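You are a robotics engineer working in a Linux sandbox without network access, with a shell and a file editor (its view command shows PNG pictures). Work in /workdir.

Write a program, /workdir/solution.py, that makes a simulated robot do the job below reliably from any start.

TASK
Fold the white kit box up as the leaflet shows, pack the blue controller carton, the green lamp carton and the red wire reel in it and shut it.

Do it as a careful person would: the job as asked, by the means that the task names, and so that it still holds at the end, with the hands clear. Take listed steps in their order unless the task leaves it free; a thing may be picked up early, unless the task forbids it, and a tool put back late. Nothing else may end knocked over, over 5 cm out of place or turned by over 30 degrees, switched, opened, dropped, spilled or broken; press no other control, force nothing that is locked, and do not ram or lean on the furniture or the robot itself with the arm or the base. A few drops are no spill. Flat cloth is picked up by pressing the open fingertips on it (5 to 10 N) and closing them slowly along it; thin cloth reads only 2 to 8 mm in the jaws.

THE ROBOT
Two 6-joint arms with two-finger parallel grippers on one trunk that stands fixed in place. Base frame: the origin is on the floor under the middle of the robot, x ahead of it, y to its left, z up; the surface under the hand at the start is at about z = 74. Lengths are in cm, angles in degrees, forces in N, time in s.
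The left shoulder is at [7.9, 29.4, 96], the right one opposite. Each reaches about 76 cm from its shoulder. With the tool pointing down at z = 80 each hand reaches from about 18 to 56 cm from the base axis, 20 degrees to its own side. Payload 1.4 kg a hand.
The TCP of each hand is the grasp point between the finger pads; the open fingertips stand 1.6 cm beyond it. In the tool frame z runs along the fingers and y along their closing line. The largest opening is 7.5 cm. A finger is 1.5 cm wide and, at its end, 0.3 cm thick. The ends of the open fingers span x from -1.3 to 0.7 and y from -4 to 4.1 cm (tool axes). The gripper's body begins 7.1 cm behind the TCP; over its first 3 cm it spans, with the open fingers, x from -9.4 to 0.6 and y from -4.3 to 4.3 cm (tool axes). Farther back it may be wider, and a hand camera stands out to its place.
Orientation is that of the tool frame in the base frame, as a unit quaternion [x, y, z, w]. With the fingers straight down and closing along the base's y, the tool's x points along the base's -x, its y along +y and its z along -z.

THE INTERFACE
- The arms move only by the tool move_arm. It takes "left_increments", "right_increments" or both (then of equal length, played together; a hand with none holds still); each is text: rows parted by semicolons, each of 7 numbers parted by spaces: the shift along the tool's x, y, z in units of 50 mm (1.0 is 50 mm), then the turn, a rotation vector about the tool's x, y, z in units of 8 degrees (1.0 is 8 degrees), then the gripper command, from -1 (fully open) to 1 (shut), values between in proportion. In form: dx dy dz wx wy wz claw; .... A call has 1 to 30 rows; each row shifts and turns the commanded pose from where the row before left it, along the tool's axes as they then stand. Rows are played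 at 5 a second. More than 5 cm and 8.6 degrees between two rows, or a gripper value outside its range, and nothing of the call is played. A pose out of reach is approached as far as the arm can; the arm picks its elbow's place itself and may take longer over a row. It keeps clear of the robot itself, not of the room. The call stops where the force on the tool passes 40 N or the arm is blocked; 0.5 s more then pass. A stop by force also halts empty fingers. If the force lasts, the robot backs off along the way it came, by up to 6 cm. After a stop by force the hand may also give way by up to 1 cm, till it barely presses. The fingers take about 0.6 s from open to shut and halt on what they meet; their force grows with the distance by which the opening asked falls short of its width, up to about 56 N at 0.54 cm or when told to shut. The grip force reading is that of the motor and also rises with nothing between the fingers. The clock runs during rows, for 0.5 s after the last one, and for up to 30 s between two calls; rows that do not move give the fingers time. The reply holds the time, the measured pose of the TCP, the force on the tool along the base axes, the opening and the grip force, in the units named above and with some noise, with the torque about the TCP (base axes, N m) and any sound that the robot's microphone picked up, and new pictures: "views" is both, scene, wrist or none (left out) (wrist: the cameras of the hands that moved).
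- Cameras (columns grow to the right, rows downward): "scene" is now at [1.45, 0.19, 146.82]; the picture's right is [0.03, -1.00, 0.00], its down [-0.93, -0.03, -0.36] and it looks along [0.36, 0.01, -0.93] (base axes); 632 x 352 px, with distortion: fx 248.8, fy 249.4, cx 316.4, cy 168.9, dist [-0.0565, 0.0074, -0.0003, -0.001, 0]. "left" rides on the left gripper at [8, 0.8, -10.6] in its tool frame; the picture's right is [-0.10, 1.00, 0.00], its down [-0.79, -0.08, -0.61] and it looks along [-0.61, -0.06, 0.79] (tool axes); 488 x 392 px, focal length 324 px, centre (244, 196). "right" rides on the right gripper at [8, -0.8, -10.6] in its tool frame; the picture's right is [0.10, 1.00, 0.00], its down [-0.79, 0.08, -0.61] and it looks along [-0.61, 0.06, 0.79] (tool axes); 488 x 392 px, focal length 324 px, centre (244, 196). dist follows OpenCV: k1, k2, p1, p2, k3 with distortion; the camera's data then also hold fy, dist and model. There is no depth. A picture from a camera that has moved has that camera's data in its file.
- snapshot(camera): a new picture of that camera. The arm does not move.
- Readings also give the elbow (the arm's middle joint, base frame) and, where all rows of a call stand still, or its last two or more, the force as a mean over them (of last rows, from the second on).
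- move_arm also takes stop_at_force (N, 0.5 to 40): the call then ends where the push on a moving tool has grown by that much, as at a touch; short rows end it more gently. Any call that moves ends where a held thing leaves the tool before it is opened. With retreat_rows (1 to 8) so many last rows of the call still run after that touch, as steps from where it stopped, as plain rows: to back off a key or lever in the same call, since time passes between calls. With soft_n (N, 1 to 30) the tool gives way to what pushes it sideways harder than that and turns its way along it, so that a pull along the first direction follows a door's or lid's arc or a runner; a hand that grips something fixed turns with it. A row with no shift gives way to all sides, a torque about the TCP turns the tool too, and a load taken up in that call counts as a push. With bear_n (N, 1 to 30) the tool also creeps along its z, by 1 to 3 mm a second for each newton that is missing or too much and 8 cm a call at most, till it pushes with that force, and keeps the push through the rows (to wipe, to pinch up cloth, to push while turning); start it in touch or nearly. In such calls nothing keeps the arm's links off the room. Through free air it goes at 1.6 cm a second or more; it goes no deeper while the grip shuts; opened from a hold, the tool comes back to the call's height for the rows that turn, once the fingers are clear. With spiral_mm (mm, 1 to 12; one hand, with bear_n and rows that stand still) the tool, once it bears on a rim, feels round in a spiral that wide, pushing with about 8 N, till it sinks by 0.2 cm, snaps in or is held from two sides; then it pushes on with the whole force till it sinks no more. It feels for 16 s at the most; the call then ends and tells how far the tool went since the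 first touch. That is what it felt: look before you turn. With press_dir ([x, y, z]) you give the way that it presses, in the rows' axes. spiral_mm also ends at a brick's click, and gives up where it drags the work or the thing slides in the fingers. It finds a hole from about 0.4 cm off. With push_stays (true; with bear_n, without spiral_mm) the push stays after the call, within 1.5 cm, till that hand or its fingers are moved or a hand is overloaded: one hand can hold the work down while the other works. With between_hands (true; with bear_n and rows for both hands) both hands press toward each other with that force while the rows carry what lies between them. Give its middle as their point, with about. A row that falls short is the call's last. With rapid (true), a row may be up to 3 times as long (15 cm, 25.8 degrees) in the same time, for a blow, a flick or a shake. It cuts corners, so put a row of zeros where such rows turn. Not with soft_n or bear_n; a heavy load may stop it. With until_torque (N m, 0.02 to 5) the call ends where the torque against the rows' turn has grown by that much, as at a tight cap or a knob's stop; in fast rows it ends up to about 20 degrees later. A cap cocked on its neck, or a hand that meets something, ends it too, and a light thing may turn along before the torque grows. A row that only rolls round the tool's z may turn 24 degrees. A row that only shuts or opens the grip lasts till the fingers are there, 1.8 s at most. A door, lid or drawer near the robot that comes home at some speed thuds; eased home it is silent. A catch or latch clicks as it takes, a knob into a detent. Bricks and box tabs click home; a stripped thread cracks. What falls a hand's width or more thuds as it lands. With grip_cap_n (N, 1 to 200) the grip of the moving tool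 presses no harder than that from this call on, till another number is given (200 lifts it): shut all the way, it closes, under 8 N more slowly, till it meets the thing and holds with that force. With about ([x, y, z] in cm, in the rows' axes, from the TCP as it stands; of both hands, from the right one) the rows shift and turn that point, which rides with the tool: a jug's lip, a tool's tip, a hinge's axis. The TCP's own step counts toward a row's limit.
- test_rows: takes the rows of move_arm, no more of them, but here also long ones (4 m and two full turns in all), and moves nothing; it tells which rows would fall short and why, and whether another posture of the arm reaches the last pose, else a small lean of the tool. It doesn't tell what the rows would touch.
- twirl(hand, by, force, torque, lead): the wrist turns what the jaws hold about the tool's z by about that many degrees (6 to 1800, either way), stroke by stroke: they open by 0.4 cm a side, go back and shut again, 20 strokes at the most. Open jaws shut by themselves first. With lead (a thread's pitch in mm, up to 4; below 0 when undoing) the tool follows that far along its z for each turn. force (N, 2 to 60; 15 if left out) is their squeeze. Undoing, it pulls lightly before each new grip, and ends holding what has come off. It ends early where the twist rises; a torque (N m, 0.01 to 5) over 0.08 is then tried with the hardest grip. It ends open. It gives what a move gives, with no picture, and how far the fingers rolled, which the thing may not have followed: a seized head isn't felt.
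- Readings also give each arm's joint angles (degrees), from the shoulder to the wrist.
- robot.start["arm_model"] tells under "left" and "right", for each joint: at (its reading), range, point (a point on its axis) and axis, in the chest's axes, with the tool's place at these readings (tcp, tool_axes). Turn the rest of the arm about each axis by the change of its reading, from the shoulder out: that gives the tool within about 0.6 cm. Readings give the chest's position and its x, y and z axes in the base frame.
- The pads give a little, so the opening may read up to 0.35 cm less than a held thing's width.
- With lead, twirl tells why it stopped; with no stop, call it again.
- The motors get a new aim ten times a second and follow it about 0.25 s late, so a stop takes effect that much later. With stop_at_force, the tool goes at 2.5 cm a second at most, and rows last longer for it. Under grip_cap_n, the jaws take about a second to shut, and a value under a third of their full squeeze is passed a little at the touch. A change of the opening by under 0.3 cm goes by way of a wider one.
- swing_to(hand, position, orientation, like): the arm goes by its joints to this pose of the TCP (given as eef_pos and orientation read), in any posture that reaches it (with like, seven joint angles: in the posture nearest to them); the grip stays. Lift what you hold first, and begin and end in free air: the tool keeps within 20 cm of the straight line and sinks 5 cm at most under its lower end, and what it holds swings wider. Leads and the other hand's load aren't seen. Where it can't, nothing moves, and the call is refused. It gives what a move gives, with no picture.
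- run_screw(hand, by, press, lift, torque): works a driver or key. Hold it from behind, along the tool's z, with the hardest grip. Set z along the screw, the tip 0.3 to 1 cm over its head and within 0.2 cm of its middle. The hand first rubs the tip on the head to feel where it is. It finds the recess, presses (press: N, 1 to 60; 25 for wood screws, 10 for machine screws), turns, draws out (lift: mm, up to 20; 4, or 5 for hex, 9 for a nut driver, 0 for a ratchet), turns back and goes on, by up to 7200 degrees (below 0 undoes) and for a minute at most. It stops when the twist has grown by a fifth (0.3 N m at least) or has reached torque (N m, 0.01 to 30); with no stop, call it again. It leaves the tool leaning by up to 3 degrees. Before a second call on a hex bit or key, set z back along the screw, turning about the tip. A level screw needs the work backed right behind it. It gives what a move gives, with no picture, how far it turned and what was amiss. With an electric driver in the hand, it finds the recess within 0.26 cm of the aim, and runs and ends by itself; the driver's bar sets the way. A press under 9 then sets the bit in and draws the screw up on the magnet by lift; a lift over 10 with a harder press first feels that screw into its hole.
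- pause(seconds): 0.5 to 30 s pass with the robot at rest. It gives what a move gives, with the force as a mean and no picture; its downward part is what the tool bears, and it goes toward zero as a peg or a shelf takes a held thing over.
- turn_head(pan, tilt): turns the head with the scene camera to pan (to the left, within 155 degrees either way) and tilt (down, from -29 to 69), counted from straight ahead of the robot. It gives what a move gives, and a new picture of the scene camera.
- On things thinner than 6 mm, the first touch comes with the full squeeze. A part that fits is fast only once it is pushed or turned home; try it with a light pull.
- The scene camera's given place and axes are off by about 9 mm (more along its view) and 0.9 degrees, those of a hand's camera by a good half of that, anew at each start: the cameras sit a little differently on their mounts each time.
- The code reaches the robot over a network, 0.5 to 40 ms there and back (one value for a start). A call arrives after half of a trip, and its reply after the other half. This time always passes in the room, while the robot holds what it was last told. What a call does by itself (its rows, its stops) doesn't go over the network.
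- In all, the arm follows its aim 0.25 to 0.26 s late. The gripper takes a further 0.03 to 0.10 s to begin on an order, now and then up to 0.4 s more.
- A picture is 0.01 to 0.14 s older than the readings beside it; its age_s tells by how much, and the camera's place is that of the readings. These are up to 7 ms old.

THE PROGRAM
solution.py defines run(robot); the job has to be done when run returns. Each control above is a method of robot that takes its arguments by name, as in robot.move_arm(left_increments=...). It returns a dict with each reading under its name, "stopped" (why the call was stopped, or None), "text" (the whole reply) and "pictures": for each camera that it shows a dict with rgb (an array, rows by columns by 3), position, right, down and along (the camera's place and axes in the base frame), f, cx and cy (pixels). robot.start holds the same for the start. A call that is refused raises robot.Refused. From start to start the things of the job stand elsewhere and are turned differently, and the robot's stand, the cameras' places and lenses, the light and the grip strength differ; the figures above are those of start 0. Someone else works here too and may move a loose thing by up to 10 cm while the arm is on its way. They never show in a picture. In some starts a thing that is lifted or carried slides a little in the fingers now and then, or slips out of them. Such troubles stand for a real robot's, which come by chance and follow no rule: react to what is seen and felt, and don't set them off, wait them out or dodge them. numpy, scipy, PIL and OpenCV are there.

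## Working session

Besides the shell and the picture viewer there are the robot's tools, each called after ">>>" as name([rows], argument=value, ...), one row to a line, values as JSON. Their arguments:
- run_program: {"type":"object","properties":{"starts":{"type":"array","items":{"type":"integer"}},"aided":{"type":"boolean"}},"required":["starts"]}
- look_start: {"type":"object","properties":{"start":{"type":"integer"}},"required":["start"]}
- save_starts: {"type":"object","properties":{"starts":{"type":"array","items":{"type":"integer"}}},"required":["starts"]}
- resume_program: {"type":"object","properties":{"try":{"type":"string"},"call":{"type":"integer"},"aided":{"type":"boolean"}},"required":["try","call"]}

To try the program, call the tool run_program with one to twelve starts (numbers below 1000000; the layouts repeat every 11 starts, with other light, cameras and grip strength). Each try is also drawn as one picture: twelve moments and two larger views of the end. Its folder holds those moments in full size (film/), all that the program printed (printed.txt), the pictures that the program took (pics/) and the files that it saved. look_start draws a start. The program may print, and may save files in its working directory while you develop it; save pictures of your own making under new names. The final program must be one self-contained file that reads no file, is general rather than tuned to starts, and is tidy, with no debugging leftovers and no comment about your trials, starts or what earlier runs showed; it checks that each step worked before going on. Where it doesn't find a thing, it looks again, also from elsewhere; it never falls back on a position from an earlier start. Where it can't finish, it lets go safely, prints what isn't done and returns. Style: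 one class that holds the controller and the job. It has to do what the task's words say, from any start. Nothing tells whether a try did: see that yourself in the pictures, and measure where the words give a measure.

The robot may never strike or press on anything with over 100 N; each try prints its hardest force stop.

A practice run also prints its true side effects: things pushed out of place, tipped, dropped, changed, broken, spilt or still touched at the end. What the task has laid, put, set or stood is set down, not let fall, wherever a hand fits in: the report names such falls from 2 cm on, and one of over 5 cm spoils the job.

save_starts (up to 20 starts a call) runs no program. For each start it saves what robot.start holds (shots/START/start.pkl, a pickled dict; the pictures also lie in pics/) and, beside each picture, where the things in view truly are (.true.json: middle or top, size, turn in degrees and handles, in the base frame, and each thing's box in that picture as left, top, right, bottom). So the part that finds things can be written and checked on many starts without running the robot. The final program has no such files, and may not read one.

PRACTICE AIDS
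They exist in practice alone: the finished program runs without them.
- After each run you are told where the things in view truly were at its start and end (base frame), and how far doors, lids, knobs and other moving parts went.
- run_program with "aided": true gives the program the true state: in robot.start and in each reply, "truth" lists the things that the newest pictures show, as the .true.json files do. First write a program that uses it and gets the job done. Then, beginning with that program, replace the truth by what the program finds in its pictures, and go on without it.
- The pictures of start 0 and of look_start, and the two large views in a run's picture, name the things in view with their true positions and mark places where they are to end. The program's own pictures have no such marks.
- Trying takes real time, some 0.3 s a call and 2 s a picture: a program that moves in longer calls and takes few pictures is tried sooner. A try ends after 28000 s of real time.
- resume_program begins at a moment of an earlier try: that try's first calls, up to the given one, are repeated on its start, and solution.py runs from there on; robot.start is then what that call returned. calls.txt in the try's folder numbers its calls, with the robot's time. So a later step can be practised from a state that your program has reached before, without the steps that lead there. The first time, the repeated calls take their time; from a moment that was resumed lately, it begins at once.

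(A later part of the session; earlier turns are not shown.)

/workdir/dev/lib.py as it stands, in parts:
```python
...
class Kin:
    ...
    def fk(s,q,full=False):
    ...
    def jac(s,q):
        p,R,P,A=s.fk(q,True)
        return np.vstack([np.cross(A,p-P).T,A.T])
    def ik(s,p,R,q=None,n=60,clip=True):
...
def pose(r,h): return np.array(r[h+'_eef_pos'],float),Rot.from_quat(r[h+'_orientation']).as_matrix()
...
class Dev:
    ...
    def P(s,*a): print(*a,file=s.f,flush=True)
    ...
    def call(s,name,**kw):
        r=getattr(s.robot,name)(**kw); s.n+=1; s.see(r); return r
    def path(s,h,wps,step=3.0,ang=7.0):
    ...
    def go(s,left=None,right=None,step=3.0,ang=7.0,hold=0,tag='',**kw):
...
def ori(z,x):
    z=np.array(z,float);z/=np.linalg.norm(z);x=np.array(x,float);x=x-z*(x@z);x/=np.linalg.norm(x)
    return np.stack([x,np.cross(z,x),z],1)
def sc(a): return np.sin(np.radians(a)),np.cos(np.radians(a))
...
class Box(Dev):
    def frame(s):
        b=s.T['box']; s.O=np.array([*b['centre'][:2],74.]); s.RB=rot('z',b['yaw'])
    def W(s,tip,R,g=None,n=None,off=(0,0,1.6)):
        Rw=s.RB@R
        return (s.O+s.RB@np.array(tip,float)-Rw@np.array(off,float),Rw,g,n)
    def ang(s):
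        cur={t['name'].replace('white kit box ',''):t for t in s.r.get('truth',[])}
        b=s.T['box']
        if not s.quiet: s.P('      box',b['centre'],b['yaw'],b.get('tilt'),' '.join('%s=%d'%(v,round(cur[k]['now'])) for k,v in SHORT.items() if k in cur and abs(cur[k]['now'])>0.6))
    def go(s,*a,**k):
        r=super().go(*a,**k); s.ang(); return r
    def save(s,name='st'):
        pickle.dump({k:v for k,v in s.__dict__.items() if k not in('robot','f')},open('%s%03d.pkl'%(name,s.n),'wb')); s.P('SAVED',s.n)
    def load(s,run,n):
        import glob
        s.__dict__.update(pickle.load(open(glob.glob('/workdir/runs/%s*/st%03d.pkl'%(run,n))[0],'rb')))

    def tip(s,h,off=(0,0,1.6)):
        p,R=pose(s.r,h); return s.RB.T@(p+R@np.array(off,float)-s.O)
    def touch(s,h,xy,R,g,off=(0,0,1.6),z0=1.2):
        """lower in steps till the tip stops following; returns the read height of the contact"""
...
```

```bash
cd /workdir; D=$(ls -d runs/* | tail -1); cat $D/log.txt; tail -3 $D/calls.txt; python3 dev/sheet.py 'pics/0[1-9]*left.png' 4 0.8 flip
```

```text
VARIANT 8 -1
11  l err [0.5  0.32 0.2 ] rot [ 0.9 -2.1 -1.1] F [-1.5 -1.7  1.3] w 7.47
      box [41.4, 5.3, 74.1] -72.0 0 
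touch left [(0.6, 0.91, 1.0), (0.4, 0.7, 0.8), (0.2, 0.45, 1.8), (-0.0, 0.21, 1.4), (-0.2, -0.01, 3.1), (-0.4, -0.06, 8.5)]
19  l err [-0.02 -0.21  0.15] rot [-0.4  0.1 -0.4] F [-0.4 -0.3  4.8] w 7.47
      box [41.4, 5.3, 74.1] -73.0 0 
20 in l err [-1.4  -0.36 -0.04] rot [-0.3  3.3 -1.3] F [-7.  -1.5  2.6] w 7.51
      box [41.4, 5.3, 74.1] -73.0 0 
21 h0.3 l err [-1.37 -0.32 -0.4 ] rot [-0.1  3.3 -1.4] F [-4.6 -0.1 -1.9] w 7.51
      box [41.4, 5.3, 74.1] -73.0 0 
22 h0.6 l err [-1.37 -0.3  -0.51] rot [-0.2  3.4 -1.3] F [-4.5  1.8 -2.3] w 7.51
      box [41.4, 5.3, 74.1] -73.0 0 LS=2
23 h0.9 l err [-1.36 -0.3  -0.57] rot [-0.2  3.4 -1.3] F [-3.8  0.6 -2.6] w 7.51
      box [41.4, 5.3, 74.1] -73.0 0 LS=4
24 h1.3 l err [-0.49 -0.15 -0.42] rot [-0.2  1.3 -0.5] F [ 0.7 -0.2 -1.8] w 7.47
      box [41.4, 5.3, 74.1] -73.0 0 
25 h2.0 l err [-0.24  0.09 -0.39] rot [ 0.2  0.4 -0.3] F [-0.3 -0.  -1.6] w 7.47
      box [41.4, 5.3, 74.1] -73.0 0 
27  l err [-0.07  0.01 -0.23] rot [0.  0.4 0.5] F [ 1.7  2.8 -1.6] w 7.47
      box [41.4, 5.3, 74.1] -73.0 0 
VARIANT 30 1
28  l err [-0.44 -0.19 -0.26] rot [-0.9  2.1  1.3] F [-1.2  0.8 -0.4] w 0.0
      box [41.4, 5.3, 74.1] -73.0 0 
29  l err [-0.16 -0.1   0.11] rot [-0.5  0.6  0.6] F [-1.7 -0.3  6.8] w 0.0
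      box [41.4, 5.3, 74.1] -73.0 0 
30 in l err [-1.5  -0.24  0.04] rot [-0.5  3.4 -0.4] F [-19.7   1.7  25.1] w 0.0
      box [41.4, 5.4, 74.1] -73.0 0 
31 h0.3 l err [-1.51 -0.18 -0.26] rot [-0.1  3.9 -0.3] F [-14.    3.4  13.9] w 0.0
      box [41.4, 5.4, 74.1] -73.0 0 
32 h0.6 l err [-1.5  -0.18 -0.51] rot [ 0.3  4.3 -0.5] F [-11.3   3.9   9.4] w 0.0
      box [41.4, 5.4, 74.1] -73.0 0 
33 h0.9 l err [-1.49 -0.14 -0.77] rot [ 0.5  4.4 -0.5] F [-9.9  2.9  4.3] w 0.0
      box [41.4, 5.4, 74.1] -73.0 0 
34 h1.3 l err [-1.51 -0.08 -1.  ] rot [ 0.8  4.6 -0.5] F [-6.9  3.5 -2. ] w 0.0
      box [41.4, 5.4, 74.1] -73.0 0 LS=2
35 h2.0 l err [-0.2  -0.11 -0.22] rot [ 0.   0.8 -0.1] F [-1.1  1.2 -1.9] w 0.0
      box [41.4, 5.4, 74.1] -73.0 0 
37  l err [-0.    0.14 -0.16] rot [0.1 0.5 0.7] F [ 0.6  2.4 -2.8] w 0.0
      box [41.4, 5.4, 74.1] -73.0 0 
VARIANT 45 -1
38  l err [-0.37 -0.21 -0.26] rot [-0.3  1.7 -0. ] F [ 0.   2.8 -0.8] w 7.51
      box [41.4, 5.4, 74.1] -73.0 0 
39  l err [-0.09 -0.2   0.12] rot [-0.4  0.6 -0. ] F [-1.9  0.3  4.1] w 7.47
      box [41.4, 5.4, 74.1] -73.0 0 
40 in l err [-0.87 -0.27  0.03] rot [-0.8  1.7 -0. ] F [-13.5   0.5  16. ] w 7.51
      box [41.7, 5.0, 74.1] -74.0 0 
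41 h0.3 l err [-0.85 -0.22 -0.32] rot [-0.7  1.9  0.1] F [-11.    1.5   9.2] w 7.51
      box [41.7, 5.0, 74.1] -74.0 0 
42 h0.6 l err [-0.83 -0.25 -0.59] rot [-0.3  2.6  0. ] F [-8.1  2.9  2.1] w 7.51
      box [41.7, 5.0, 74.1] -74.0 0 
43 h0.9 l err [-0.82 -0.24 -0.85] rot [-0.   2.8 -0. ] F [-5.8  2.5 -1.8] w 7.51
      box [41.7, 5.0, 74.1] -74.0 0 
44 h1.3 l err [-0.25 -0.17 -0.36] rot [-0.  1. -0.] F [ 0.4  1.  -2.4] w 7.51
      box [41.7, 5.0, 74.1] -74.0 0 
45 h2.0 l err [-0.2   0.02 -0.28] rot [ 0.6  0.5 -0.1] F [-1.1 -0.4 -1.8] w 7.51
      box [41.7, 5.0, 74.1] -74.0 0 
47  l err [-0.15  0.15 -0.06] rot [0.1 0.6 0.5] F [ 0.8  2.3 -1.6] w 7.51
      box [41.7, 5.0, 74.1] -74.0 0 
45 52.4 s move_arm
46 52.4 s snapshot
47 53.7 s move_arm
```

```bash
cd /workdir; cat > solution.py <<'EOF'
import sys; sys.path.insert(0,'/workdir/dev')
from lib import *
def run(robot):
    d=Box(robot); d.load('006',10); W=d.W
    def lean(a): return ori([sc(a)[0],0,-sc(a)[1]],[0,-1,0])
    Rr=ori([-sc(20)[0],0.2,-sc(20)[1]],[0,-1,0])
    d.go(right=[W((4,-2,-1.2),Rr,1)],hold=2)
    for a,g,off,z,push in [(10,-1,(0,3.75,1.6),-0.06,3.2)]:
        d.frame(); R=lean(a); w=lambda x,z:W((x,0,z),R,g,off=off)
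        d.P('VARIANT',a,g)
        d.go(left=[w(-15,3)])
        d.go(left=[w(-15,z-0.2)],step=0.5,hold=1)
        d.go(left=[w(-13.5+push,z-0.2)],step=0.3,hold=1,tag='in',views='wrist')
        d.quiet=True
        for h in np.arange(0,3,0.12):
            r=d.go(left=[w(-13.5+push+0.1*h*h,z+h)],step=0.2)
            d.P('%.2f'%h,d.tip('left',off),(d.RB.T@r['left_ft_force']).round(1),d.T['left side']['now'],d.T['left side']['centre'][2],d.T['box']['centre'])
            if h>1 and d.T['left side']['now']<0.3: break
        d.quiet=False
        d.call('snapshot',camera='left')
    d.save()
EOF
```

```text
(no output)
```

>>> resume_program(try="006_start0", call=10, aided=true)

```text
start 0: the program ran to its end; ended at 39 s after 30 calls; force stops 0; side effects: kit box is still touched; picture: runs/008_start0/film.png
truly, at the start (base frame, cm): white kit box middle [41.4, 5.3, 74.1], turned -72.0 degrees; blue controller carton middle [48.2, 29.4, 74.9], turned 101.0 degrees; white kit box inside top [41.6, 5.4, 74.3], turned -72.0 degrees; green lamp carton middle [53.8, -11.6, 74.9], turned 55.0 degrees; red wire reel middle [38.1, -16.1, 74.9], turned -119.0 degrees; white kit box left side middle [38.0, 16.0, 74.1], turned to -0.0 degrees (shut 90.0, open 0.0); white kit box left front ear middle [29.2, 13.2, 74.1], turned to -0.0 degrees (shut 90.0, open 0.0); white kit box left back ear middle [46.8, 18.8, 74.1], turned to 0.0 degrees (shut 90.0, open 0.0); white kit box front wall middle [32.6, 2.5, 74.1], turned to -0.0 degrees (shut 90.0, open 0.0); white kit box wall top middle [29.9, 1.7, 74.1], turned to -0.0 degrees (shut 90.0, open 0.0); white kit box back wall middle [50.2, 8.1, 74.1], turned to -0.0 degrees (shut 90.0,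 open 0.0); white kit box inner wall middle [27.1, 0.8, 74.1], turned to -0.0 degrees (shut 90.0, open 0.0); white kit box left lid wing middle [55.7, 20.4, 74.1], turned to 0.0 degrees (shut 90.0, open 0.0); white kit box lid middle [58.5, 10.7, 74.1], turned to -0.0 degrees (shut 90.0, open 0.0); white kit box right side middle [44.8, -5.4, 74.1], turned to -0.0 degrees (shut 90.0, open 0.0); white kit box right front ear middle [36.0, -8.2, 74.1], turned to -0.0 degrees (shut 90.0, open 0.0)
truly, at the end (base frame, cm): white kit box middle [41.4, 5.4, 74.1], turned -73.0 degrees; blue controller carton middle [48.2, 29.4, 74.9], turned 101.0 degrees; white kit box inside top [41.6, 5.4, 74.3], turned -73.0 degrees; green lamp carton middle [53.8, -11.6, 74.9], turned 55.0 degrees; red wire reel middle [38.1, -16.1, 74.9], turned -119.0 degrees; white kit box left side middle [38.0, 16.0, 74.4], turned to 6.0 degrees (shut 90.0, open 0.0); white kit box right side middle [44.8, -5.3, 74.1], turned to 0.1 degrees (shut 90.0, open 0.0); white kit box front wall middle [32.6, 2.6, 74.2], turned to 0.0 degrees (shut 90.0, open 0.0); white kit box right front ear middle [36.0, -8.1, 74.2], turned to 0.0 degrees (shut 90.0, open 0.0); white kit box left back ear middle [46.8, 18.8, 74.4], turned to 0.0 degrees (shut 90.0, open 0.0); white kit box wall top middle [29.8, 1.7, 74.2], turned to -0.0 degrees (shut 90.0, open 0.0); white kit box left front ear middle [29.2, 13.2, 74.4], turned to 0.0 degrees (shut 90.0, open 0.0); white kit box back wall middle [50.2, 8.1, 74.1], turned to 0.0 degrees (shut 90.0, open 0.0); white kit box right back ear middle [53.5, -2.6, 74.2], turned to 0.0 degrees (shut 90.0, open 0.0); white kit box inner wall middle [27.1, 0.9, 74.2],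 turned to -0.0 degrees (shut 90.0, open 0.0); white kit box left lid wing middle [55.7, 20.5, 74.2], turned to -0.0 degrees (shut 90.0, open 0.0)
truly, parts that move: white kit box left side turns from 90 (shut) to 0 (open) degrees: -0 at the start, -0 to 24.2 on the way, 6 at the end; white kit box left front ear turns from 90 (shut) to 0 (open) degrees: -0 at the start, -0 to -0 on the way, 0 at the end; white kit box left back ear turns from 90 (shut) to 0 (open) degrees: 0 at the start, 0 to 0 on the way, 0 at the end; white kit box front wall turns from 90 (shut) to 0 (open) degrees: -0 at the start, -0 to -0 on the way, 0 at the end; white kit box wall top turns from 90 (shut) to 0 (open) degrees: -0 at the start, -0 to -0 on the way, -0 at the end; white kit box back wall turns from 90 (shut) to 0 (open) degrees: -0 at the start, -0 to -0 on the way, 0 at the end; white kit box inner wall turns from 90 (shut) to 0 (open) degrees: -0 at the start, -0 to -0 on the way, -0 at the end; white kit box left lid wing turns from 90 (shut) to 0 (open) degrees: 0 at the start, 0 to 0 on the way, -0 at the end
```

```bash
cd /workdir; D=$(ls -d runs/* | tail -1); cat $D/log.txt; python3 -c "
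import sys; sys.path.insert(0,'dev')
from lib import *
import glob
s=pickle.load(open(sorted(glob.glob('$D/st*.pkl'))[-1],'rb'))
for h in ('left','right'):
  dq=[];tau=[]
  for hh,qc,qm,F,T in s['hist']:
    if hh!=h: continue
    Jm=s['kin'][h].jac(qm); Jm[:3]/=100
    dq.append(np.radians(qm-qc));tau.append(Jm.T@np.r_[F,T])
  dq=np.array(dq);tau=np.array(tau)
  print(h,(dq*tau).sum(0)/(dq*dq).sum(0),[round(np.corrcoef(dq[:,i],tau[:,i])[0,1],2) for i in range(6)])
  print(np.hstack([np.degrees(dq),tau])[-14::3])
"
```

```text
11  r err [ 0.01 -0.14  1.45] rot [-0.8  1.4  0. ] F [ 8.2 -0.6 24.7] w 0.0
      box [41.4, 5.3, 74.1] -72.0 0 
VARIANT 10 -1
12  l err [0.55 0.18 0.13] rot [ 0.9 -2.6 -1.2] F [-0.7 -2.2  1.2] w 7.47
      box [41.4, 5.3, 74.1] -72.0 0 
13  l err [-0.02 -0.21  0.22] rot [-0.4 -0.  -0.4] F [0.6 1.  7.3] w 7.47
      box [41.4, 5.3, 74.1] -73.0 0 
14 in l err [-2.84 -0.59 -0.15] rot [-0.6  6.8 -2.2] F [-12.3   0.2   6.6] w 7.51
      box [41.4, 5.3, 74.1] -73.0 0 LS=1
0.00 [-13.37  -0.47   0.06] [-11.    0.7   5. ] 1.0 74.2 [41.4, 5.3, 74.1]
0.12 [-13.37  -0.43   0.09] [-9.7  0.1  2.8] 1.2 74.2 [41.4, 5.3, 74.1]
0.24 [-13.36  -0.41   0.13] [-9.4  0.9  1.5] 1.3 74.2 [41.4, 5.3, 74.1]
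0.36 [-13.36  -0.41   0.16] [-9.8  0.2 -0.4] 1.5 74.2 [41.4, 5.3, 74.1]
0.48 [-13.35  -0.4    0.2 ] [-9.5  0.2 -2. ] 1.8 74.2 [41.4, 5.3, 74.1]
0.60 [-13.35  -0.39   0.24] [-9.1  1.7 -2.7] 2.1 74.2 [41.4, 5.3, 74.1]
0.72 [-13.35  -0.38   0.29] [-8.   1.7 -3.1] 2.4 74.3 [41.4, 5.3, 74.1]
0.84 [-13.32  -0.41   0.43] [-9.1  1.8 -3.4] 4.0 74.3 [41.4, 5.3, 74.1]
0.96 [-13.31  -0.38   0.57] [-7.9  1.7 -2.3] 5.4 74.4 [41.4, 5.3, 74.1]
1.08 [-13.31  -0.36   0.7 ] [-8.6  2.4 -2.6] 7.0 74.5 [41.4, 5.3, 74.1]
1.20 [-13.31  -0.36   0.82] [-8.1  1.  -4.4] 8.4 74.5 [41.4, 5.3, 74.1]
1.32 [-13.27  -0.39   0.93] [-8.2  2.3 -3.8] 9.8 74.6 [41.4, 5.3, 74.1]
1.44 [-13.22  -0.38   1.06] [-8.4  1.1 -3.5] 11.2 74.6 [41.4, 5.3, 74.1]
1.56 [-13.23  -0.39   1.18] [-9.1  1.1 -3.8] 12.5 74.7 [41.4, 5.3, 74.1]
1.68 [-13.22  -0.39   1.29] [-9.   1.5 -4.9] 13.8 74.8 [41.4, 5.3, 74.1]
1.80 [-13.18  -0.38   1.44] [-8.7  1.4 -3.8] 15.3 74.8 [41.4, 5.3, 74.1]
1.92 [-13.13  -0.39   1.61] [-8.7  1.9 -4.2] 17.3 74.9 [41.4, 5.3, 74.1]
2.04 [-13.08  -0.38   1.67] [-9.6  0.3 -2.6] 18.6 75.0 [41.4, 5.3, 74.1]
2.16 [-13.06  -0.4    1.73] [-9.8  1.1 -2.7] 19.1 75.0 [41.4, 5.3, 74.1]
2.28 [-13.05  -0.39   1.85] [-9.4  1.6 -3. ] 20.4 75.0 [41.4, 5.3, 74.1]
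2.40 [-13.    -0.4    2.02] [-8.2  0.8 -3.1] 22.2 75.1 [41.4, 5.3, 74.1]
2.52 [-12.92  -0.39   2.19] [-9.2  2.1 -2.7] 24.2 75.2 [41.4, 5.3, 74.1]
2.64 [-11.61  -0.44   2.37] [-0.   0.6 -1.9] 6.0 74.4 [41.4, 5.3, 74.1]
2.76 [-9.93 -0.14  2.43] [-0.8 -0.4 -1.8] 6.0 74.4 [41.4, 5.4, 74.1]
2.88 [-9.65  0.07  2.59] [-1.6 -0.6 -1.1] 6.0 74.4 [41.4, 5.4, 74.1]
SAVED 40
left [320.09 180.39 239.59  14.63  15.32   9.51] [np.float64(0.95), np.float64(0.87), np.float64(0.45), np.float64(0.73), np.float64(0.96), np.float64(0.95)]
[[-0.51  0.66  0.36  4.05  5.13 -2.84 -2.59  1.89  1.93  0.66  1.5  -0.45]
 [-0.53  0.62  0.43  4.03  5.12 -2.96 -2.55  2.51  2.6   0.94  1.47 -0.53]
 [-0.38  0.54  0.47  4.19  5.3  -2.91 -2.45  1.94  2.72  1.31  1.4  -0.49]
 [-0.46  0.52  0.57  4.03  5.38 -2.99 -2.18  1.88  2.33  1.01  1.29 -0.46]
 [-0.07  0.27  0.34  0.15  0.46 -0.4  -0.06  0.78  0.65  0.17  0.13 -0.08]]
right [346.11 277.5  145.48   6.01   0.99  -4.82] [np.float64(0.95), np.float64(0.97), np.float64(0.14), np.float64(-0.16), np.float64(0.68), np.float64(0.17)]
[[ 0.04 -0.58  0.19  1.69  0.64 -0.2   0.02 -0.25 -0.12  0.03 -0.04  0.  ]
 [ 0.04 -0.25 -0.24  0.89  0.64 -0.2   0.41 -0.5   0.04  0.24 -0.19  0.04]
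 [ 0.04 -0.4  -0.32  0.92  0.64 -0.2   0.01 -0.82 -0.4   0.   -0.06  0.01]
 [-0.16 -0.98 -0.23  1.6  -0.56 -0.1  -1.41 -5.1  -2.37  0.09 -0.19  0.  ]]
```

```bash
cd /workdir
cat > solution.py <<'EOF'
import sys; sys.path.insert(0,'/workdir/dev')
from lib import *
def run(robot):
    d=Box(robot); d.load('008',40); W=d.W
    def lean(a): return ori([sc(a)[0],0,-sc(a)[1]],[0,-1,0])
    R=lean(40)
    d.go(left=[W((-16,0,4),R,1),W((-15,0,0.3),R,1)],step=1,hold=1)
    d.go(left=[W((-13,0,0.25),R,1)],step=0.3,hold=1,views='wrist')
    def arc(a0,a1,r=3.8): return [W((-8.65-r*sc(a)[1]-0.3*sc(a)[0],0,0.15+r*sc(a)[0]-0.1),R,1) for a in np.linspace(a0,a1,2+int(abs(a1-a0)/12))]
    a0=0
    for a in (40,70,95,115,135):
        d.go(left=arc(a0,a),step=1,hold=1,tag='fold%d'%a)
        d.go(left=arc(a,a-45 if a>45 else 5),step=1,hold=1,tag='rel')
        a0=a-45 if a>45 else 5
        if a==95:
            d.call('pause',seconds=20); d.ang()
        if a==115: d.save()
    d.call('pause',seconds=20); d.ang()
    d.call('snapshot',camera='left')
EOF
```

```text
(no output)
```

>>> resume_program(try="008_start0", call=40, aided=true)

```text
start 0: the program ran to its end; ended at 105 s after 15 calls; force stops 1, the hardest at 40 N; side effects: kit box is still touched; picture: runs/009_start0/film.png
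truly, at the start (base frame, cm): white kit box middle [41.4, 5.3, 74.1], turned -72.0 degrees; blue controller carton middle [48.2, 29.4, 74.9], turned 101.0 degrees; white kit box inside top [41.6, 5.4, 74.3], turned -72.0 degrees; green lamp carton middle [53.8, -11.6, 74.9], turned 55.0 degrees; red wire reel middle [38.1, -16.1, 74.9], turned -119.0 degrees; white kit box left side middle [38.0, 16.0, 74.1], turned to -0.0 degrees (shut 90.0, open 0.0); white kit box left front ear middle [29.2, 13.2, 74.1], turned to -0.0 degrees (shut 90.0, open 0.0); white kit box left back ear middle [46.8, 18.8, 74.1], turned to 0.0 degrees (shut 90.0, open 0.0); white kit box front wall middle [32.6, 2.5, 74.1], turned to -0.0 degrees (shut 90.0, open 0.0); white kit box wall top middle [29.9, 1.7, 74.1], turned to -0.0 degrees (shut 90.0, open 0.0); white kit box back wall middle [50.2, 8.1, 74.1], turned to -0.0 degrees (shut 90.0, open 0.0); white kit box inner wall middle [27.1, 0.8, 74.1], turned to -0.0 degrees (shut 90.0, open 0.0); white kit box left lid wing middle [55.7, 20.4, 74.1], turned to 0.0 degrees (shut 90.0, open 0.0); white kit box lid middle [58.5, 10.7, 74.1], turned to -0.0 degrees (shut 90.0, open 0.0); white kit box right side middle [44.8, -5.4, 74.1], turned to -0.0 degrees (shut 90.0, open 0.0); white kit box right front ear middle [36.0, -8.2, 74.1], turned to -0.0 degrees (shut 90.0, open 0.0)
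truly, at the end (base frame, cm): white kit box middle [42.4, 2.5, 74.1], turned -74.0 degrees; blue controller carton middle [48.2, 29.4, 74.9], turned 101.0 degrees; white kit box inside top [42.5, 2.6, 74.3], turned -74.0 degrees; green lamp carton middle [53.8, -12.1, 74.9], turned 52.0 degrees; red wire reel middle [38.1, -16.1, 74.9], turned -119.0 degrees; white kit box left side middle [39.2, 13.3, 74.5], turned to 7.2 degrees (shut 90.0, open 0.0); white kit box front wall middle [33.5, 0.0, 74.2], turned to 0.2 degrees (shut 90.0, open 0.0); white kit box right side middle [45.5, -8.2, 74.2], turned to 0.5 degrees (shut 90.0, open 0.0); white kit box left front ear middle [30.4, 10.7, 74.5], turned to 0.0 degrees (shut 90.0, open 0.0); white kit box wall top middle [30.7, -0.8, 74.2], turned to -0.0 degrees (shut 90.0, open 0.0); white kit box left back ear middle [48.0, 15.8, 74.5], turned to 0.1 degrees (shut 90.0, open 0.0); white kit box right front ear middle [36.6, -10.8, 74.2], turned to 0.3 degrees (shut 90.0, open 0.0); white kit box back wall middle [51.2, 5.1, 74.1], turned to 0.0 degrees (shut 90.0, open 0.0); white kit box inner wall middle [28.0, -1.6, 74.2], turned to 0.0 degrees (shut 90.0, open 0.0); white kit box right back ear middle [54.3, -5.7, 74.2], turned to 0.4 degrees (shut 90.0, open 0.0); white kit box left lid wing middle [57.0, 17.3, 74.2], turned to 0.0 degrees (shut 90.0, open 0.0)
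truly, parts that move: white kit box left side turns from 90 (shut) to 0 (open) degrees: -0 at the start, -0 to 24.2 on the way, 7.2 at the end; white kit box left front ear turns from 90 (shut) to 0 (open) degrees: -0 at the start, -0 to -0 on the way, 0 at the end; white kit box left back ear turns from 90 (shut) to 0 (open) degrees: 0 at the start, 0 to 0.1 on the way, 0.1 at the end; white kit box front wall turns from 90 (shut) to 0 (open) degrees: -0 at the start, -0 to 0.2 on the way, 0.2 at the end; white kit box wall top turns from 90 (shut) to 0 (open) degrees: -0 at the start, -0.1 to -0 on the way, -0 at the end; white kit box back wall turns from 90 (shut) to 0 (open) degrees: -0 at the start, -0 to -0 on the way, 0 at the end; white kit box inner wall turns from 90 (shut) to 0 (open) degrees: -0 at the start, -0 to -0 on the way, 0 at the end; white kit box left lid wing turns from 90 (shut) to 0 (open) degrees: 0 at the start, 0 to 0 on the way, 0 at the end
```

```bash
cd /workdir; D=$(ls -d runs/* | tail -1); cat $D/log.txt
```

```text
41  l err [-0.25 -0.35  0.  ] rot [-0.7  0.3 -0.1] F [-2.4 -1.8  4.4] w 0.0
      box [41.4, 5.4, 74.1] -73.0 0 LS=6
42  l err [-0.62 -0.39  0.04] rot [-0.6  0.6 -0.6] F [-12.7  -2.8  10.2] w 0.0
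      box [41.4, 5.4, 74.1] -73.0 0 LS=6
43 fold40 l err [-1.6  -0.32 -1.28] rot [ 0.1  4.7 -0.6] F [-9.8  0.6 -2. ] w 0.0
      box [41.4, 5.4, 74.1] -73.0 0 LS=14
44 rel l err [-1.11 -0.4  -0.11] rot [-1.2  2.4  0.2] F [-15.6  -0.4  18.3] w 0.0
      box [41.4, 5.4, 74.1] -73.0 0 LS=6
45 fold70 l err [-2.81 -0.39 -2.11] rot [ 1.   8.6 -0.5] F [-18.3   1.6   0.8] w 0.0
      box [41.4, 5.4, 74.1] -73.0 0 LS=17
46 rel l err [-1.28 -0.35 -0.83] rot [-0.7  4.7  0.5] F [-5.3 -0.8  2.1] w 0.0
      box [41.4, 5.4, 74.1] -73.0 0 LS=10
47 fold95 l err [-4.13 -0.42 -2.48] rot [ 1.2 12.5 -0.6] F [-24.    0.1   3.8] w 0.0
      box [41.4, 5.3, 74.1] -73.0 0 LS=14
48 rel l err [-1.72 -0.34 -1.16] rot [-0.3  6.2  0.7] F [-7.7  0.2  1.5] w 0.0
      box [41.5, 5.3, 74.1] -73.0 0 LS=22
      box [41.5, 5.3, 74.1] -73.0 0 LS=22
50 fold115 l err [-5.2  -0.4  -2.46] rot [ 1.4 13.5 -0. ] F [ 1.1  2.5 -1.5] w 0.0
   ! stopped in row 8 (right hand): the force on the tool passed its limit at 40 N (the readings are from after the stop); the commanded pose is now the measured one
      box [41.7, 4.4, 74.1] -72.0 0 LS=9
51 rel l err [-0.03 -0.21 -0.01] rot [-0.3  0.4 -0.4] F [ 1.6  2.1 -2. ] w 0.0
      box [42.4, 2.5, 74.1] -74.0 0 LS=7
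SAVED 51
52 fold135 l err [ 0.05 -0.34  0.47] rot [-0.  -0.6 -1.3] F [-1.6 -1.9  0.5] w 0.0
      box [42.4, 2.5, 74.1] -74.0 0 LS=7
53 rel l err [-0.08  0.07  0.07] rot [ 0.3  0.1 -0.3] F [ 1.8  2.5 -1.8] w 0.0
      box [42.4, 2.5, 74.1] -74.0 0 LS=7
      box [42.4, 2.5, 74.1] -74.0 0 LS=7
```

```bash
cd /workdir; python3 -c "
import sys; sys.path.insert(0,'dev')
from lib import *
import glob
s=pickle.load(open(sorted(glob.glob('runs/009*/st*.pkl'))[-1],'rb'))
h='left'
dq=[];tau=[]
for hh,qc,qm,F,T in s['hist'][:-2]:
    if hh!=h: continue
    Jm=s['kin'][h].jac(qm); Jm[:3]/=100
    dq.append(np.radians(qm-qc));tau.append(Jm.T@np.r_[F,T])
dq=np.array(dq);tau=np.array(tau)
print(np.hstack([np.degrees(dq),tau])[[0,1,2,3,10,20,27,28,-8,-7,-6,-5,-4,-3,-2,-1]])
for i in range(6): print(np.polyfit(tau[:,i],dq[:,i],1)[0]**-1,np.polyfit(dq[:,i],tau[:,i],1))
"
cat >> dev/lib.py <<'EOF'
    def push(s,h,w,F,off=(0,0,1.6),T=(0,0,0)):
        """waypoint whose command lies beyond w by what makes the point off push with F (box axes)"""
        p,R=w[:2]; k=s.kin[h]; q,e=k.ik(p,R,s.q[h])
        if e>0.1: s.P('UNREACHABLE',h,p,q,e); raise SystemExit
        Jm=k.jac(q); Jm[:3]/=100; F=s.RB@np.array(F,float)
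        tau=Jm.T@np.r_[F,np.cross(R@np.array(off,float)/100,F)+s.RB@np.array(T,float)]
        p1,R1=k.fk(q+np.degrees(tau/KJ))
        return (p1,R1,*w[2:])
KJ=np.array([320,230,230,15,15.5,9.5])
EOF
```

```text
[[-0.11 -0.16  0.29  0.27  0.56 -0.56 -0.15 -0.03 -0.19 -0.12  0.17 -0.01]
 [-0.05 -0.63  0.87 -2.21 -1.65 -1.16  0.36 -0.05  0.61  0.51 -0.2  -0.05]
 [ 0.05 -0.32 -0.03  0.68 -0.35 -0.36  0.04 -2.46 -1.57 -0.04 -0.21 -0.01]
 [-0.51 -0.24  0.35  4.83  4.65 -2.94 -3.12 -0.77  1.86  1.9   1.24 -0.6 ]
 [-0.47  0.68  0.37  3.89  5.05 -2.9  -2.35  1.79  1.99  0.81  1.35 -0.47]
 [-0.33  0.44  0.62  4.04  5.31 -3.06 -2.59  2.13  2.27  0.81  1.48 -0.51]
 [-0.07  0.27  0.34  0.15  0.46 -0.4  -0.06  0.78  0.65  0.17  0.13 -0.08]
 [-0.04  0.34  0.04 -0.11  0.45 -0.48 -0.21  0.65  0.79  0.34  0.24 -0.1 ]
 [-0.22 -0.24  0.17  1.02  0.04 -0.5  -0.3  -0.71  0.45  0.5  -0.26  0.06]
 [-0.7  -0.35  0.14  1.93  0.06 -1.61 -2.62 -1.72  1.23  1.12  0.07 -0.29]
 [-0.7   0.69  0.07  2.32  4.02 -2.78 -2.62  1.04  1.35  0.51  1.44 -0.46]
 [-0.81 -0.73  0.06  3.37  1.73 -1.33 -3.95 -4.27 -0.37  0.88 -0.04 -0.13]
 [-0.8   0.47  0.64  3.46  7.7  -4.17 -4.91  0.73  2.01  1.07  2.28 -0.8 ]
 [-0.22 -0.   -0.04  2.75  4.12 -0.93 -1.19 -0.04  0.81  0.57  0.49 -0.13]
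 [-1.25  0.11  0.45  6.47 10.88 -5.75 -6.09  0.72  3.39  2.07  2.77 -0.96]
 [-0.32 -0.04  0.16  3.18  5.51 -1.45 -2.03  0.13  0.9   0.61  0.93 -0.22]]
333.118085049459 [292.72  -0.07]
237.01812272924522 [190.34  -0.09]
550.7167425017886 [167.18   0.61]
22.1642317096707 [12.31  0.2 ]
17.35158789609325 [15.56 -0.05]
11.897216256107166 [11.07  0.08]
```

```bash
cd /workdir; sed -i 's/^KJ=.*/KJ=np.array([300,210,210,15,15.5,10.5])/' dev/lib.py; cat > solution.py <<'EOF'
import sys; sys.path.insert(0,'/workdir/dev')
from lib import *
def run(robot):
    d=Box(robot); d.frame(); W=d.W
    def lean(a): return ori([sc(a)[0],0,-sc(a)[1]],[0,-1,0])
    G=lambda w:1-2*w/7.5
    h='left'
    off=(0,-3.5,1.6)
    d.go(left=[W((-7.2,0,3),lean(0),G(7),off=off)],views='scene',hold=2)
    z=d.touch(h,(-7.2,0),lean(0),G(7),off,z0=0.8)
    d.go(left=[d.push(h,W((-7.2,0,0.2),lean(-2),G(7),off=off),(0,0,-20),(0,-2,1.6))],hold=2,views='wrist')
    d.save()
    r=d.go(left=[(*d.cmd[h],1)],hold=6,grip_cap_n=12,views='wrist')
    d.P(r['left_grasp_force'])
    w=r['left_width']; off=(0,-w/2,1.6); t=d.tip(h,off); d.P(t)
    d.quiet=True
    for a in range(2,44,3):
        r=d.go(left=[d.push(h,W((t[0],0,0.2),lean(-a),1,off=off),(0,0,-20),off)],views='wrist' if a in(11,29) else None)
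        R=d.RB.T@pose(r,h)[1]; w=r['left_width']
        d.P(a,'roll %.1f'%np.degrees(np.arcsin(R[0,2])),d.tip(h,(0,-w/2,1.6)),d.tip(h,(0,w/2,1.6)),(d.RB.T@r['left_ft_force']).round(1),w,r['left_grasp_force'],d.T['left side']['now'],d.T['box']['centre'])
        if w<5: break
    d.save()
    d.call('snapshot',camera='left')
EOF
```

```text
(no output)
```

>>> run_program(starts=[0], aided=true)

```text
start 0: the program ran to its end; ended at 15 s after 10 calls; force stops 0; side effects: kit box left side is still touched; picture: runs/010_start0/film.png
truly, at the start (base frame, cm): white kit box middle [41.4, 5.3, 74.1], turned -72.0 degrees; blue controller carton middle [48.2, 29.4, 74.9], turned 101.0 degrees; white kit box inside top [41.6, 5.4, 74.3], turned -72.0 degrees; green lamp carton middle [53.8, -11.6, 74.9], turned 55.0 degrees; red wire reel middle [38.1, -16.1, 74.9], turned -119.0 degrees; white kit box left side middle [38.0, 16.0, 74.1], turned to -0.0 degrees (shut 90.0, open 0.0); white kit box left front ear middle [29.2, 13.2, 74.1], turned to -0.0 degrees (shut 90.0, open 0.0); white kit box left back ear middle [46.8, 18.8, 74.1], turned to 0.0 degrees (shut 90.0, open 0.0); white kit box front wall middle [32.6, 2.5, 74.1], turned to -0.0 degrees (shut 90.0, open 0.0); white kit box wall top middle [29.9, 1.7, 74.1], turned to -0.0 degrees (shut 90.0, open 0.0); white kit box back wall middle [50.2, 8.1, 74.1], turned to -0.0 degrees (shut 90.0, open 0.0); white kit box inner wall middle [27.1, 0.8, 74.1], turned to -0.0 degrees (shut 90.0, open 0.0); white kit box left lid wing middle [55.7, 20.4, 74.1], turned to 0.0 degrees (shut 90.0, open 0.0); white kit box lid middle [58.5, 10.7, 74.1], turned to -0.0 degrees (shut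 90.0, open 0.0); white kit box right side middle [44.8, -5.4, 74.1], turned to -0.0 degrees (shut 90.0, open 0.0); white kit box right front ear middle [36.0, -8.2, 74.1], turned to -0.0 degrees (shut 90.0, open 0.0)
truly, at the end (base frame, cm): white kit box middle [41.4, 5.4, 74.2], turned -72.0 degrees; blue controller carton middle [48.2, 29.4, 74.9], turned 101.0 degrees; white kit box inside top [41.6, 5.5, 74.3], turned -72.0 degrees; green lamp carton middle [53.8, -11.6, 74.9], turned 55.0 degrees; red wire reel middle [38.1, -16.1, 74.9], turned -119.0 degrees; white kit box left side middle [38.0, 16.1, 74.1], turned to 0.1 degrees (shut 90.0, open 0.0); white kit box left back ear middle [46.8, 18.9, 74.2], turned to 0.4 degrees (shut 90.0, open 0.0); white kit box left front ear middle [29.2, 13.3, 74.2], turned to 0.5 degrees (shut 90.0, open 0.0); white kit box back wall middle [50.2, 8.2, 74.2], turned to 0.2 degrees (shut 90.0, open 0.0); white kit box front wall middle [32.6, 2.6, 74.2], turned to 0.4 degrees (shut 90.0, open 0.0); white kit box wall top middle [29.8, 1.8, 74.2], turned to -0.0 degrees (shut 90.0, open 0.0); white kit box inner wall middle [27.1, 0.9, 74.2], turned to -0.0 degrees (shut 90.0, open 0.0); white kit box lid middle [58.5, 10.8, 74.2], turned to -0.2 degrees (shut 90.0, open 0.0); white kit box right side middle [44.8, -5.3, 74.2], turned to -0.0 degrees (shut 90.0, open 0.0); white kit box right back ear middle [53.5, -2.5, 74.2], turned to 0.1 degrees (shut 90.0, open 0.0); white kit box right front ear middle [36.0, -8.0, 74.2], turned to 0.0 degrees (shut 90.0, open 0.0)
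truly, parts that move: white kit box left side turns from 90 (shut) to 0 (open) degrees: -0 at the start, -0 to 0.1 on the way, 0.1 at the end; white kit box left front ear turns from 90 (shut) to 0 (open) degrees: -0 at the start, -0 to 0.5 on the way, 0.5 at the end; white kit box left back ear turns from 90 (shut) to 0 (open) degrees: 0 at the start, 0 to 0.4 on the way, 0.4 at the end; white kit box front wall turns from 90 (shut) to 0 (open) degrees: -0 at the start, -0 to 0.4 on the way, 0.4 at the end; white kit box wall top turns from 90 (shut) to 0 (open) degrees: -0 at the start, -0 to -0 on the way, -0 at the end; white kit box back wall turns from 90 (shut) to 0 (open) degrees: -0 at the start, -0 to 0.2 on the way, 0.2 at the end; white kit box inner wall turns from 90 (shut) to 0 (open) degrees: -0 at the start, -0 to -0 on the way, -0 at the end; white kit box left lid wing turns from 90 (shut) to 0 (open) degrees: 0 at the start, 0 to 0 on the way, 0 at the end
```

```bash
cd /workdir; D=$(ls -d runs/* | tail -1); cat $D/log.txt; python3 dev/sheet.py 'pics/0*left.png' 6 0.6 flip
```

```text
1  l err [-0.16 -0.2   0.09] rot [-0.4 -0.1 -0.5] F [-2.2 -2.3  0.9] w 6.99
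      box [41.4, 5.3, 74.1] -72.0 0 
touch left [(0.8, 0.94, 1.0), (0.6, 0.75, 0.9), (0.4, 0.55, 1.6), (0.2, 0.37, 5.2)]
7  l err [ 0.66 -0.4   1.38] rot [-2.4 -3.1 -0.6] F [-4.3  1.4 27.7] w 6.96
      box [41.4, 5.3, 74.1] -72.0 0 
SAVED 7
8  l err [ 1.67 -0.22  1.22] rot [-1.6 -4.7  0.7] F [ 2.4  1.3 24.9] w 0.0
      box [41.4, 5.4, 74.2] -72.0 0 
8.3
[-9.89 -0.07 -0.03]
2 roll -0.8 [-9.65 -0.22 -0.05] [-9.65 -0.22 -0.05] [-0.4  1.2 28.5] 0.0 8.0 0.1 [41.4, 5.4, 74.2]
SAVED 9
```

View /workdir/tmp/a.png

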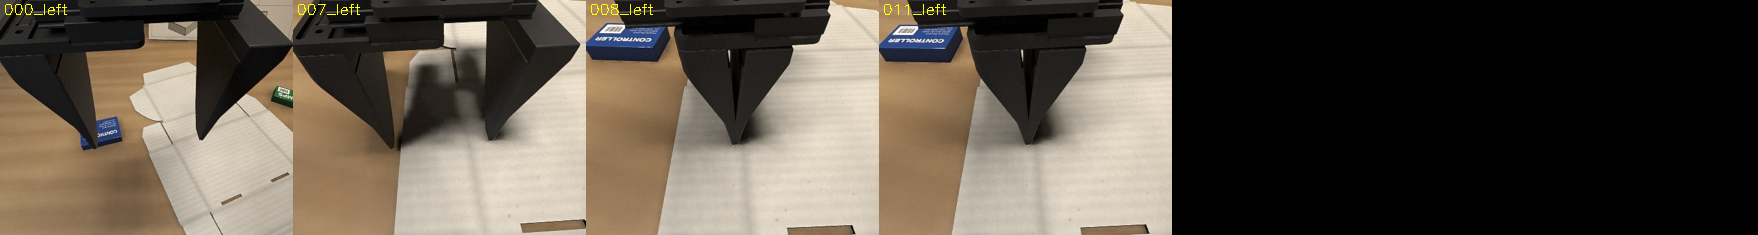

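```bash
cd /workdir; cat > solution.py <<'EOF'
import sys; sys.path.insert(0,'/workdir/dev')
from lib import *
def run(robot):
    d=Box(robot); d.load('010',7); W=d.W
    def lean(a): return ori([sc(a)[0],0,-sc(a)[1]],[0,-1,0])
    G=lambda w:1-2*w/7.5
    h='left'
    off=(0,-3.5,1.6)
    d.go(left=[W((-7.2,0,1),lean(4),G(7),off=off)],hold=1)
    d.go(left=[d.push(h,W((-7.2,0,0.25),lean(4),G(7),off=off),(0,0,-20),(0,-2,1.6))],hold=2,views='wrist',step=0.5)
    d.P(d.tip(h,off),d.tip(h,(0,3.5,1.6)))
    r=d.go(left=[(*d.cmd[h],1)],hold=6,grip_cap_n=10,views='wrist')
    d.P(r['left_grasp_force'])
    d.save()
    w=r['left_width']; off=(0,-w/2,1.6); t=d.tip(h,off); d.P(t)
    d.quiet=True
    for a in range(-3,44,3):
        r=d.go(left=[d.push(h,W((t[0],0,0.25),lean(-a),1,off=off),(0,0,-20),off)],views='wrist' if a in(12,30) else None)
        R=d.RB.T@pose(r,h)[1]; w=r['left_width']
        d.P(a,'roll %.1f'%np.degrees(np.arcsin(R[0,2])),d.tip(h,(0,-w/2,1.6)),d.tip(h,(0,w/2,1.6)),(d.RB.T@r['left_ft_force']).round(1),w,r['left_grasp_force'],d.T['left side']['now'],d.T['box']['centre'])
        if w<4.5: break
    d.save()
    d.call('snapshot',camera='left')
EOF
```

```text
(no output)
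```

>>> resume_program(try="010_start0", call=7, aided=true)

```text
start 0: the program ran to its end; ended at 26 s after 12 calls; force stops 0; side effects: kit box is still touched; picture: runs/011_start0/film.png
truly, at the start (base frame, cm): white kit box middle [41.4, 5.3, 74.1], turned -72.0 degrees; blue controller carton middle [48.2, 29.4, 74.9], turned 101.0 degrees; white kit box inside top [41.6, 5.4, 74.3], turned -72.0 degrees; green lamp carton middle [53.8, -11.6, 74.9], turned 55.0 degrees; red wire reel middle [38.1, -16.1, 74.9], turned -119.0 degrees; white kit box left side middle [38.0, 16.0, 74.1], turned to -0.0 degrees (shut 90.0, open 0.0); white kit box left front ear middle [29.2, 13.2, 74.1], turned to -0.0 degrees (shut 90.0, open 0.0); white kit box left back ear middle [46.8, 18.8, 74.1], turned to 0.0 degrees (shut 90.0, open 0.0); white kit box front wall middle [32.6, 2.5, 74.1], turned to -0.0 degrees (shut 90.0, open 0.0); white kit box wall top middle [29.9, 1.7, 74.1], turned to -0.0 degrees (shut 90.0, open 0.0); white kit box back wall middle [50.2, 8.1, 74.1], turned to -0.0 degrees (shut 90.0, open 0.0); white kit box inner wall middle [27.1, 0.8, 74.1], turned to -0.0 degrees (shut 90.0, open 0.0); white kit box left lid wing middle [55.7, 20.4, 74.1], turned to 0.0 degrees (shut 90.0, open 0.0); white kit box lid middle [58.5, 10.7, 74.1], turned to -0.0 degrees (shut 90.0, open 0.0); white kit box right side middle [44.8, -5.4, 74.1], turned to -0.0 degrees (shut 90.0, open 0.0); white kit box right front ear middle [36.0, -8.2, 74.1], turned to -0.0 degrees (shut 90.0, open 0.0)
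truly, at the end (base frame, cm): white kit box middle [41.2, 6.2, 74.1], turned -72.0 degrees; blue controller carton middle [48.2, 29.4, 74.9], turned 101.0 degrees; white kit box inside top [41.3, 6.2, 74.3], turned -72.0 degrees; green lamp carton middle [53.8, -11.6, 74.9], turned 55.0 degrees; red wire reel middle [38.1, -16.1, 74.9], turned -119.0 degrees; white kit box left side middle [37.8, 16.9, 74.3], turned to 3.2 degrees (shut 90.0, open 0.0); white kit box left back ear middle [46.5, 19.6, 74.3], turned to 0.1 degrees (shut 90.0, open 0.0); white kit box left front ear middle [29.0, 14.1, 74.3], turned to 0.0 degrees (shut 90.0, open 0.0); white kit box back wall middle [50.0, 9.0, 74.1], turned to 0.1 degrees (shut 90.0, open 0.0); white kit box front wall middle [32.4, 3.4, 74.2], turned to 0.1 degrees (shut 90.0, open 0.0); white kit box wall top middle [29.6, 2.5, 74.2], turned to -0.0 degrees (shut 90.0, open 0.0); white kit box inner wall middle [26.9, 1.7, 74.2], turned to -0.0 degrees (shut 90.0, open 0.0); white kit box left lid wing middle [55.5, 21.3, 74.2], turned to 0.1 degrees (shut 90.0, open 0.0); white kit box right side middle [44.5, -4.5, 74.2], turned to 0.0 degrees (shut 90.0, open 0.0); white kit box lid middle [58.3, 11.6, 74.2], turned to -0.1 degrees (shut 90.0, open 0.0); white kit box right back ear middle [53.3, -1.7, 74.2], turned to 0.0 degrees (shut 90.0, open 0.0)
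truly, parts that move: white kit box left side turns from 90 (shut) to 0 (open) degrees: -0 at the start, -0 to 17.6 on the way, 3.2 at the end; white kit box left front ear turns from 90 (shut) to 0 (open) degrees: -0 at the start, -0 to -0 on the way, 0 at the end; white kit box left back ear turns from 90 (shut) to 0 (open) degrees: 0 at the start, 0 to 0.1 on the way, 0.1 at the end; white kit box front wall turns from 90 (shut) to 0 (open) degrees: -0 at the start, -0 to 0.1 on the way, 0.1 at the end; white kit box wall top turns from 90 (shut) to 0 (open) degrees: -0 at the start, -0 to -0 on the way, -0 at the end; white kit box back wall turns from 90 (shut) to 0 (open) degrees: -0 at the start, -0 to 0.1 on the way, 0.1 at the end; white kit box inner wall turns from 90 (shut) to 0 (open) degrees: -0 at the start, -0 to -0 on the way, -0 at the end; white kit box left lid wing turns from 90 (shut) to 0 (open) degrees: 0 at the start, 0 to 0.1 on the way, 0.1 at the end
```

```bash
cd /workdir; D=$(ls -d runs/* | tail -1); cat $D/log.txt; python3 dev/sheet.py 'pics/0*left.png' 6 0.6 flip
```

```text
8  l err [-0.17 -0.05 -0.19] rot [-0.2  0.9  0.4] F [ 2.5  2.6 -1.7] w 6.99
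      box [41.4, 5.3, 74.1] -72.0 0 
9  l err [ 0.94 -0.44  1.31] rot [-1.6 -3.   0.3] F [ 1.1  2.6 30.4] w 6.99
      box [41.4, 5.3, 74.1] -72.0 0 
[-7.79 -0.57 -0.09] [-14.79  -0.58  -0.43]
10  l err [ 0.98 -0.44  1.31] rot [-2.1 -3.   0.2] F [-3.9  0.4 27.9] w 6.25
      box [41.2, 5.6, 74.1] -73.0 0 
7.6
SAVED 10
[-8.12 -0.58 -0.1 ]
-3 roll 2.8 [-8.22 -0.5  -0.09] [-14.46  -0.52  -0.4 ] [-1.7  0.6 28.5] 6.25 7.7 0.1 [41.2, 5.6, 74.1]
0 roll 1.0 [-8.06 -0.5   0.01] [-14.31  -0.49  -0.09] [-3.2  1.5 28.1] 6.25 7.3 2.6 [41.2, 5.6, 74.1]
3 roll -2.1 [-8.08 -0.51  0.02] [-14.29  -0.5    0.25] [-2.1  3.  26.9] 6.22 6.9 6.5 [41.2, 5.6, 74.1]
6 roll -5.1 [-8.08 -0.49  0.06] [-14.24  -0.48   0.61] [-1.6  1.7 26.9] 6.18 11.2 10.2 [41.2, 5.6, 74.1]
9 roll -7.9 [-8.05 -0.47  0.04] [-14.17  -0.45   0.89] [-1.3  2.  26.8] 6.18 10.3 13.8 [41.2, 5.6, 74.1]
12 roll -11.2 [-8.1  -0.52  0.05] [-14.12  -0.49   1.23] [-0.4  1.2 27.3] 6.14 8.3 17.6 [41.2, 5.6, 74.1]
15 roll -13.9 [-8.08 -0.5   0.05] [-13.86  -0.46   1.48] [ 0.4  1.  26.9] 5.96 0.2 3.3 [41.2, 5.6, 74.1]
18 roll -14.5 [-8.87 -0.13  0.11] [-10.41  -0.17   0.51] [ 6.   0.8 21.7] 1.59 0.2 3.2 [41.2, 6.2, 74.1]
SAVED 18
```

View /workdir/tmp/a.png

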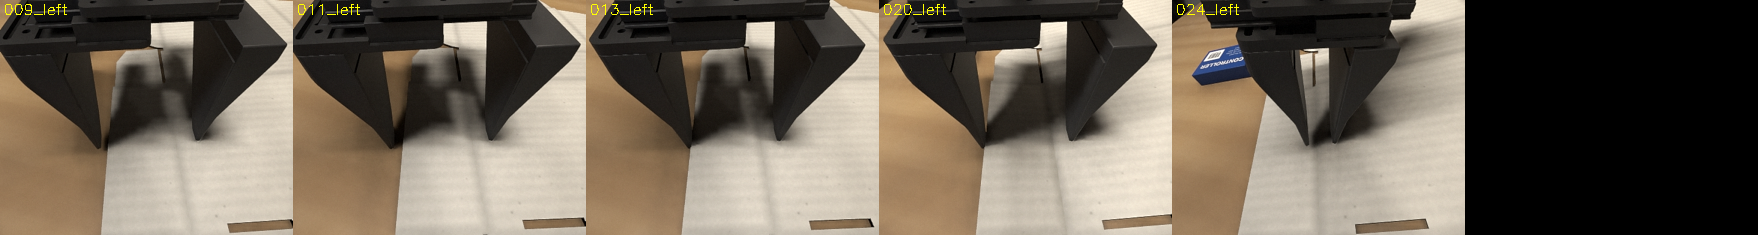

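```bash
cd /workdir; cat > solution.py <<'EOF'
import sys; sys.path.insert(0,'/workdir/dev')
from lib import *
def run(robot):
    d=Box(robot); d.load('011',10); W=d.W
    def lean(a): return ori([sc(a)[0],0,-sc(a)[1]],[0,-1,0])
    G=lambda w:1-2*w/7.5
    h='left'
    r=d.go(left=[(*d.cmd[h],1)],hold=3,grip_cap_n=17)
    d.quiet=True
    def rep(a):
        r=d.r; R=d.RB.T@pose(r,h)[1]; w=r['left_width']
        d.P(d.n,a,'roll %.1f'%np.degrees(np.arcsin(R[0,2])),d.tip(h,(0,-w/2,1.6)),d.tip(h,(0,w/2,1.6)),(d.RB.T@r['left_ft_force']).round(1),w,r['left_grasp_force'],'LS',d.T['left side']['now'],d.T['box']['centre'],d.T['box']['tilt']); return w
    w=rep(0); x=d.tip(h,(0,-w/2,1.6))[0]
    def at(a,w,g,F=20):
        off=(0,-w/2,1.6); return d.push(h,W((x,0,0.25),lean(-a),g,off=off),(0,0,-F),off)
    for a in range(0,41,4):
        d.go(left=[at(a,w,1)],ang=2); w=rep(a)
        if d.T['left side']['now']<a: return
    d.call('snapshot',camera='left')
    d.save()
    d.go(left=[at(40,6.6,G(6.6),10)],hold=3); rep('open')
    d.go(left=[at(a,6.6,G(6.6),10) for a in (30,20,10,3)],hold=3,views='wrist'); rep('back')
    d.save()
    for w in (6,5.5,5,4.5,4,3,2,1):
        d.go(left=[at(3,w,G(w))],hold=2); rep(w)
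    d.save()
    d.call('snapshot',camera='left')
EOF
```

```text
(no output)
```

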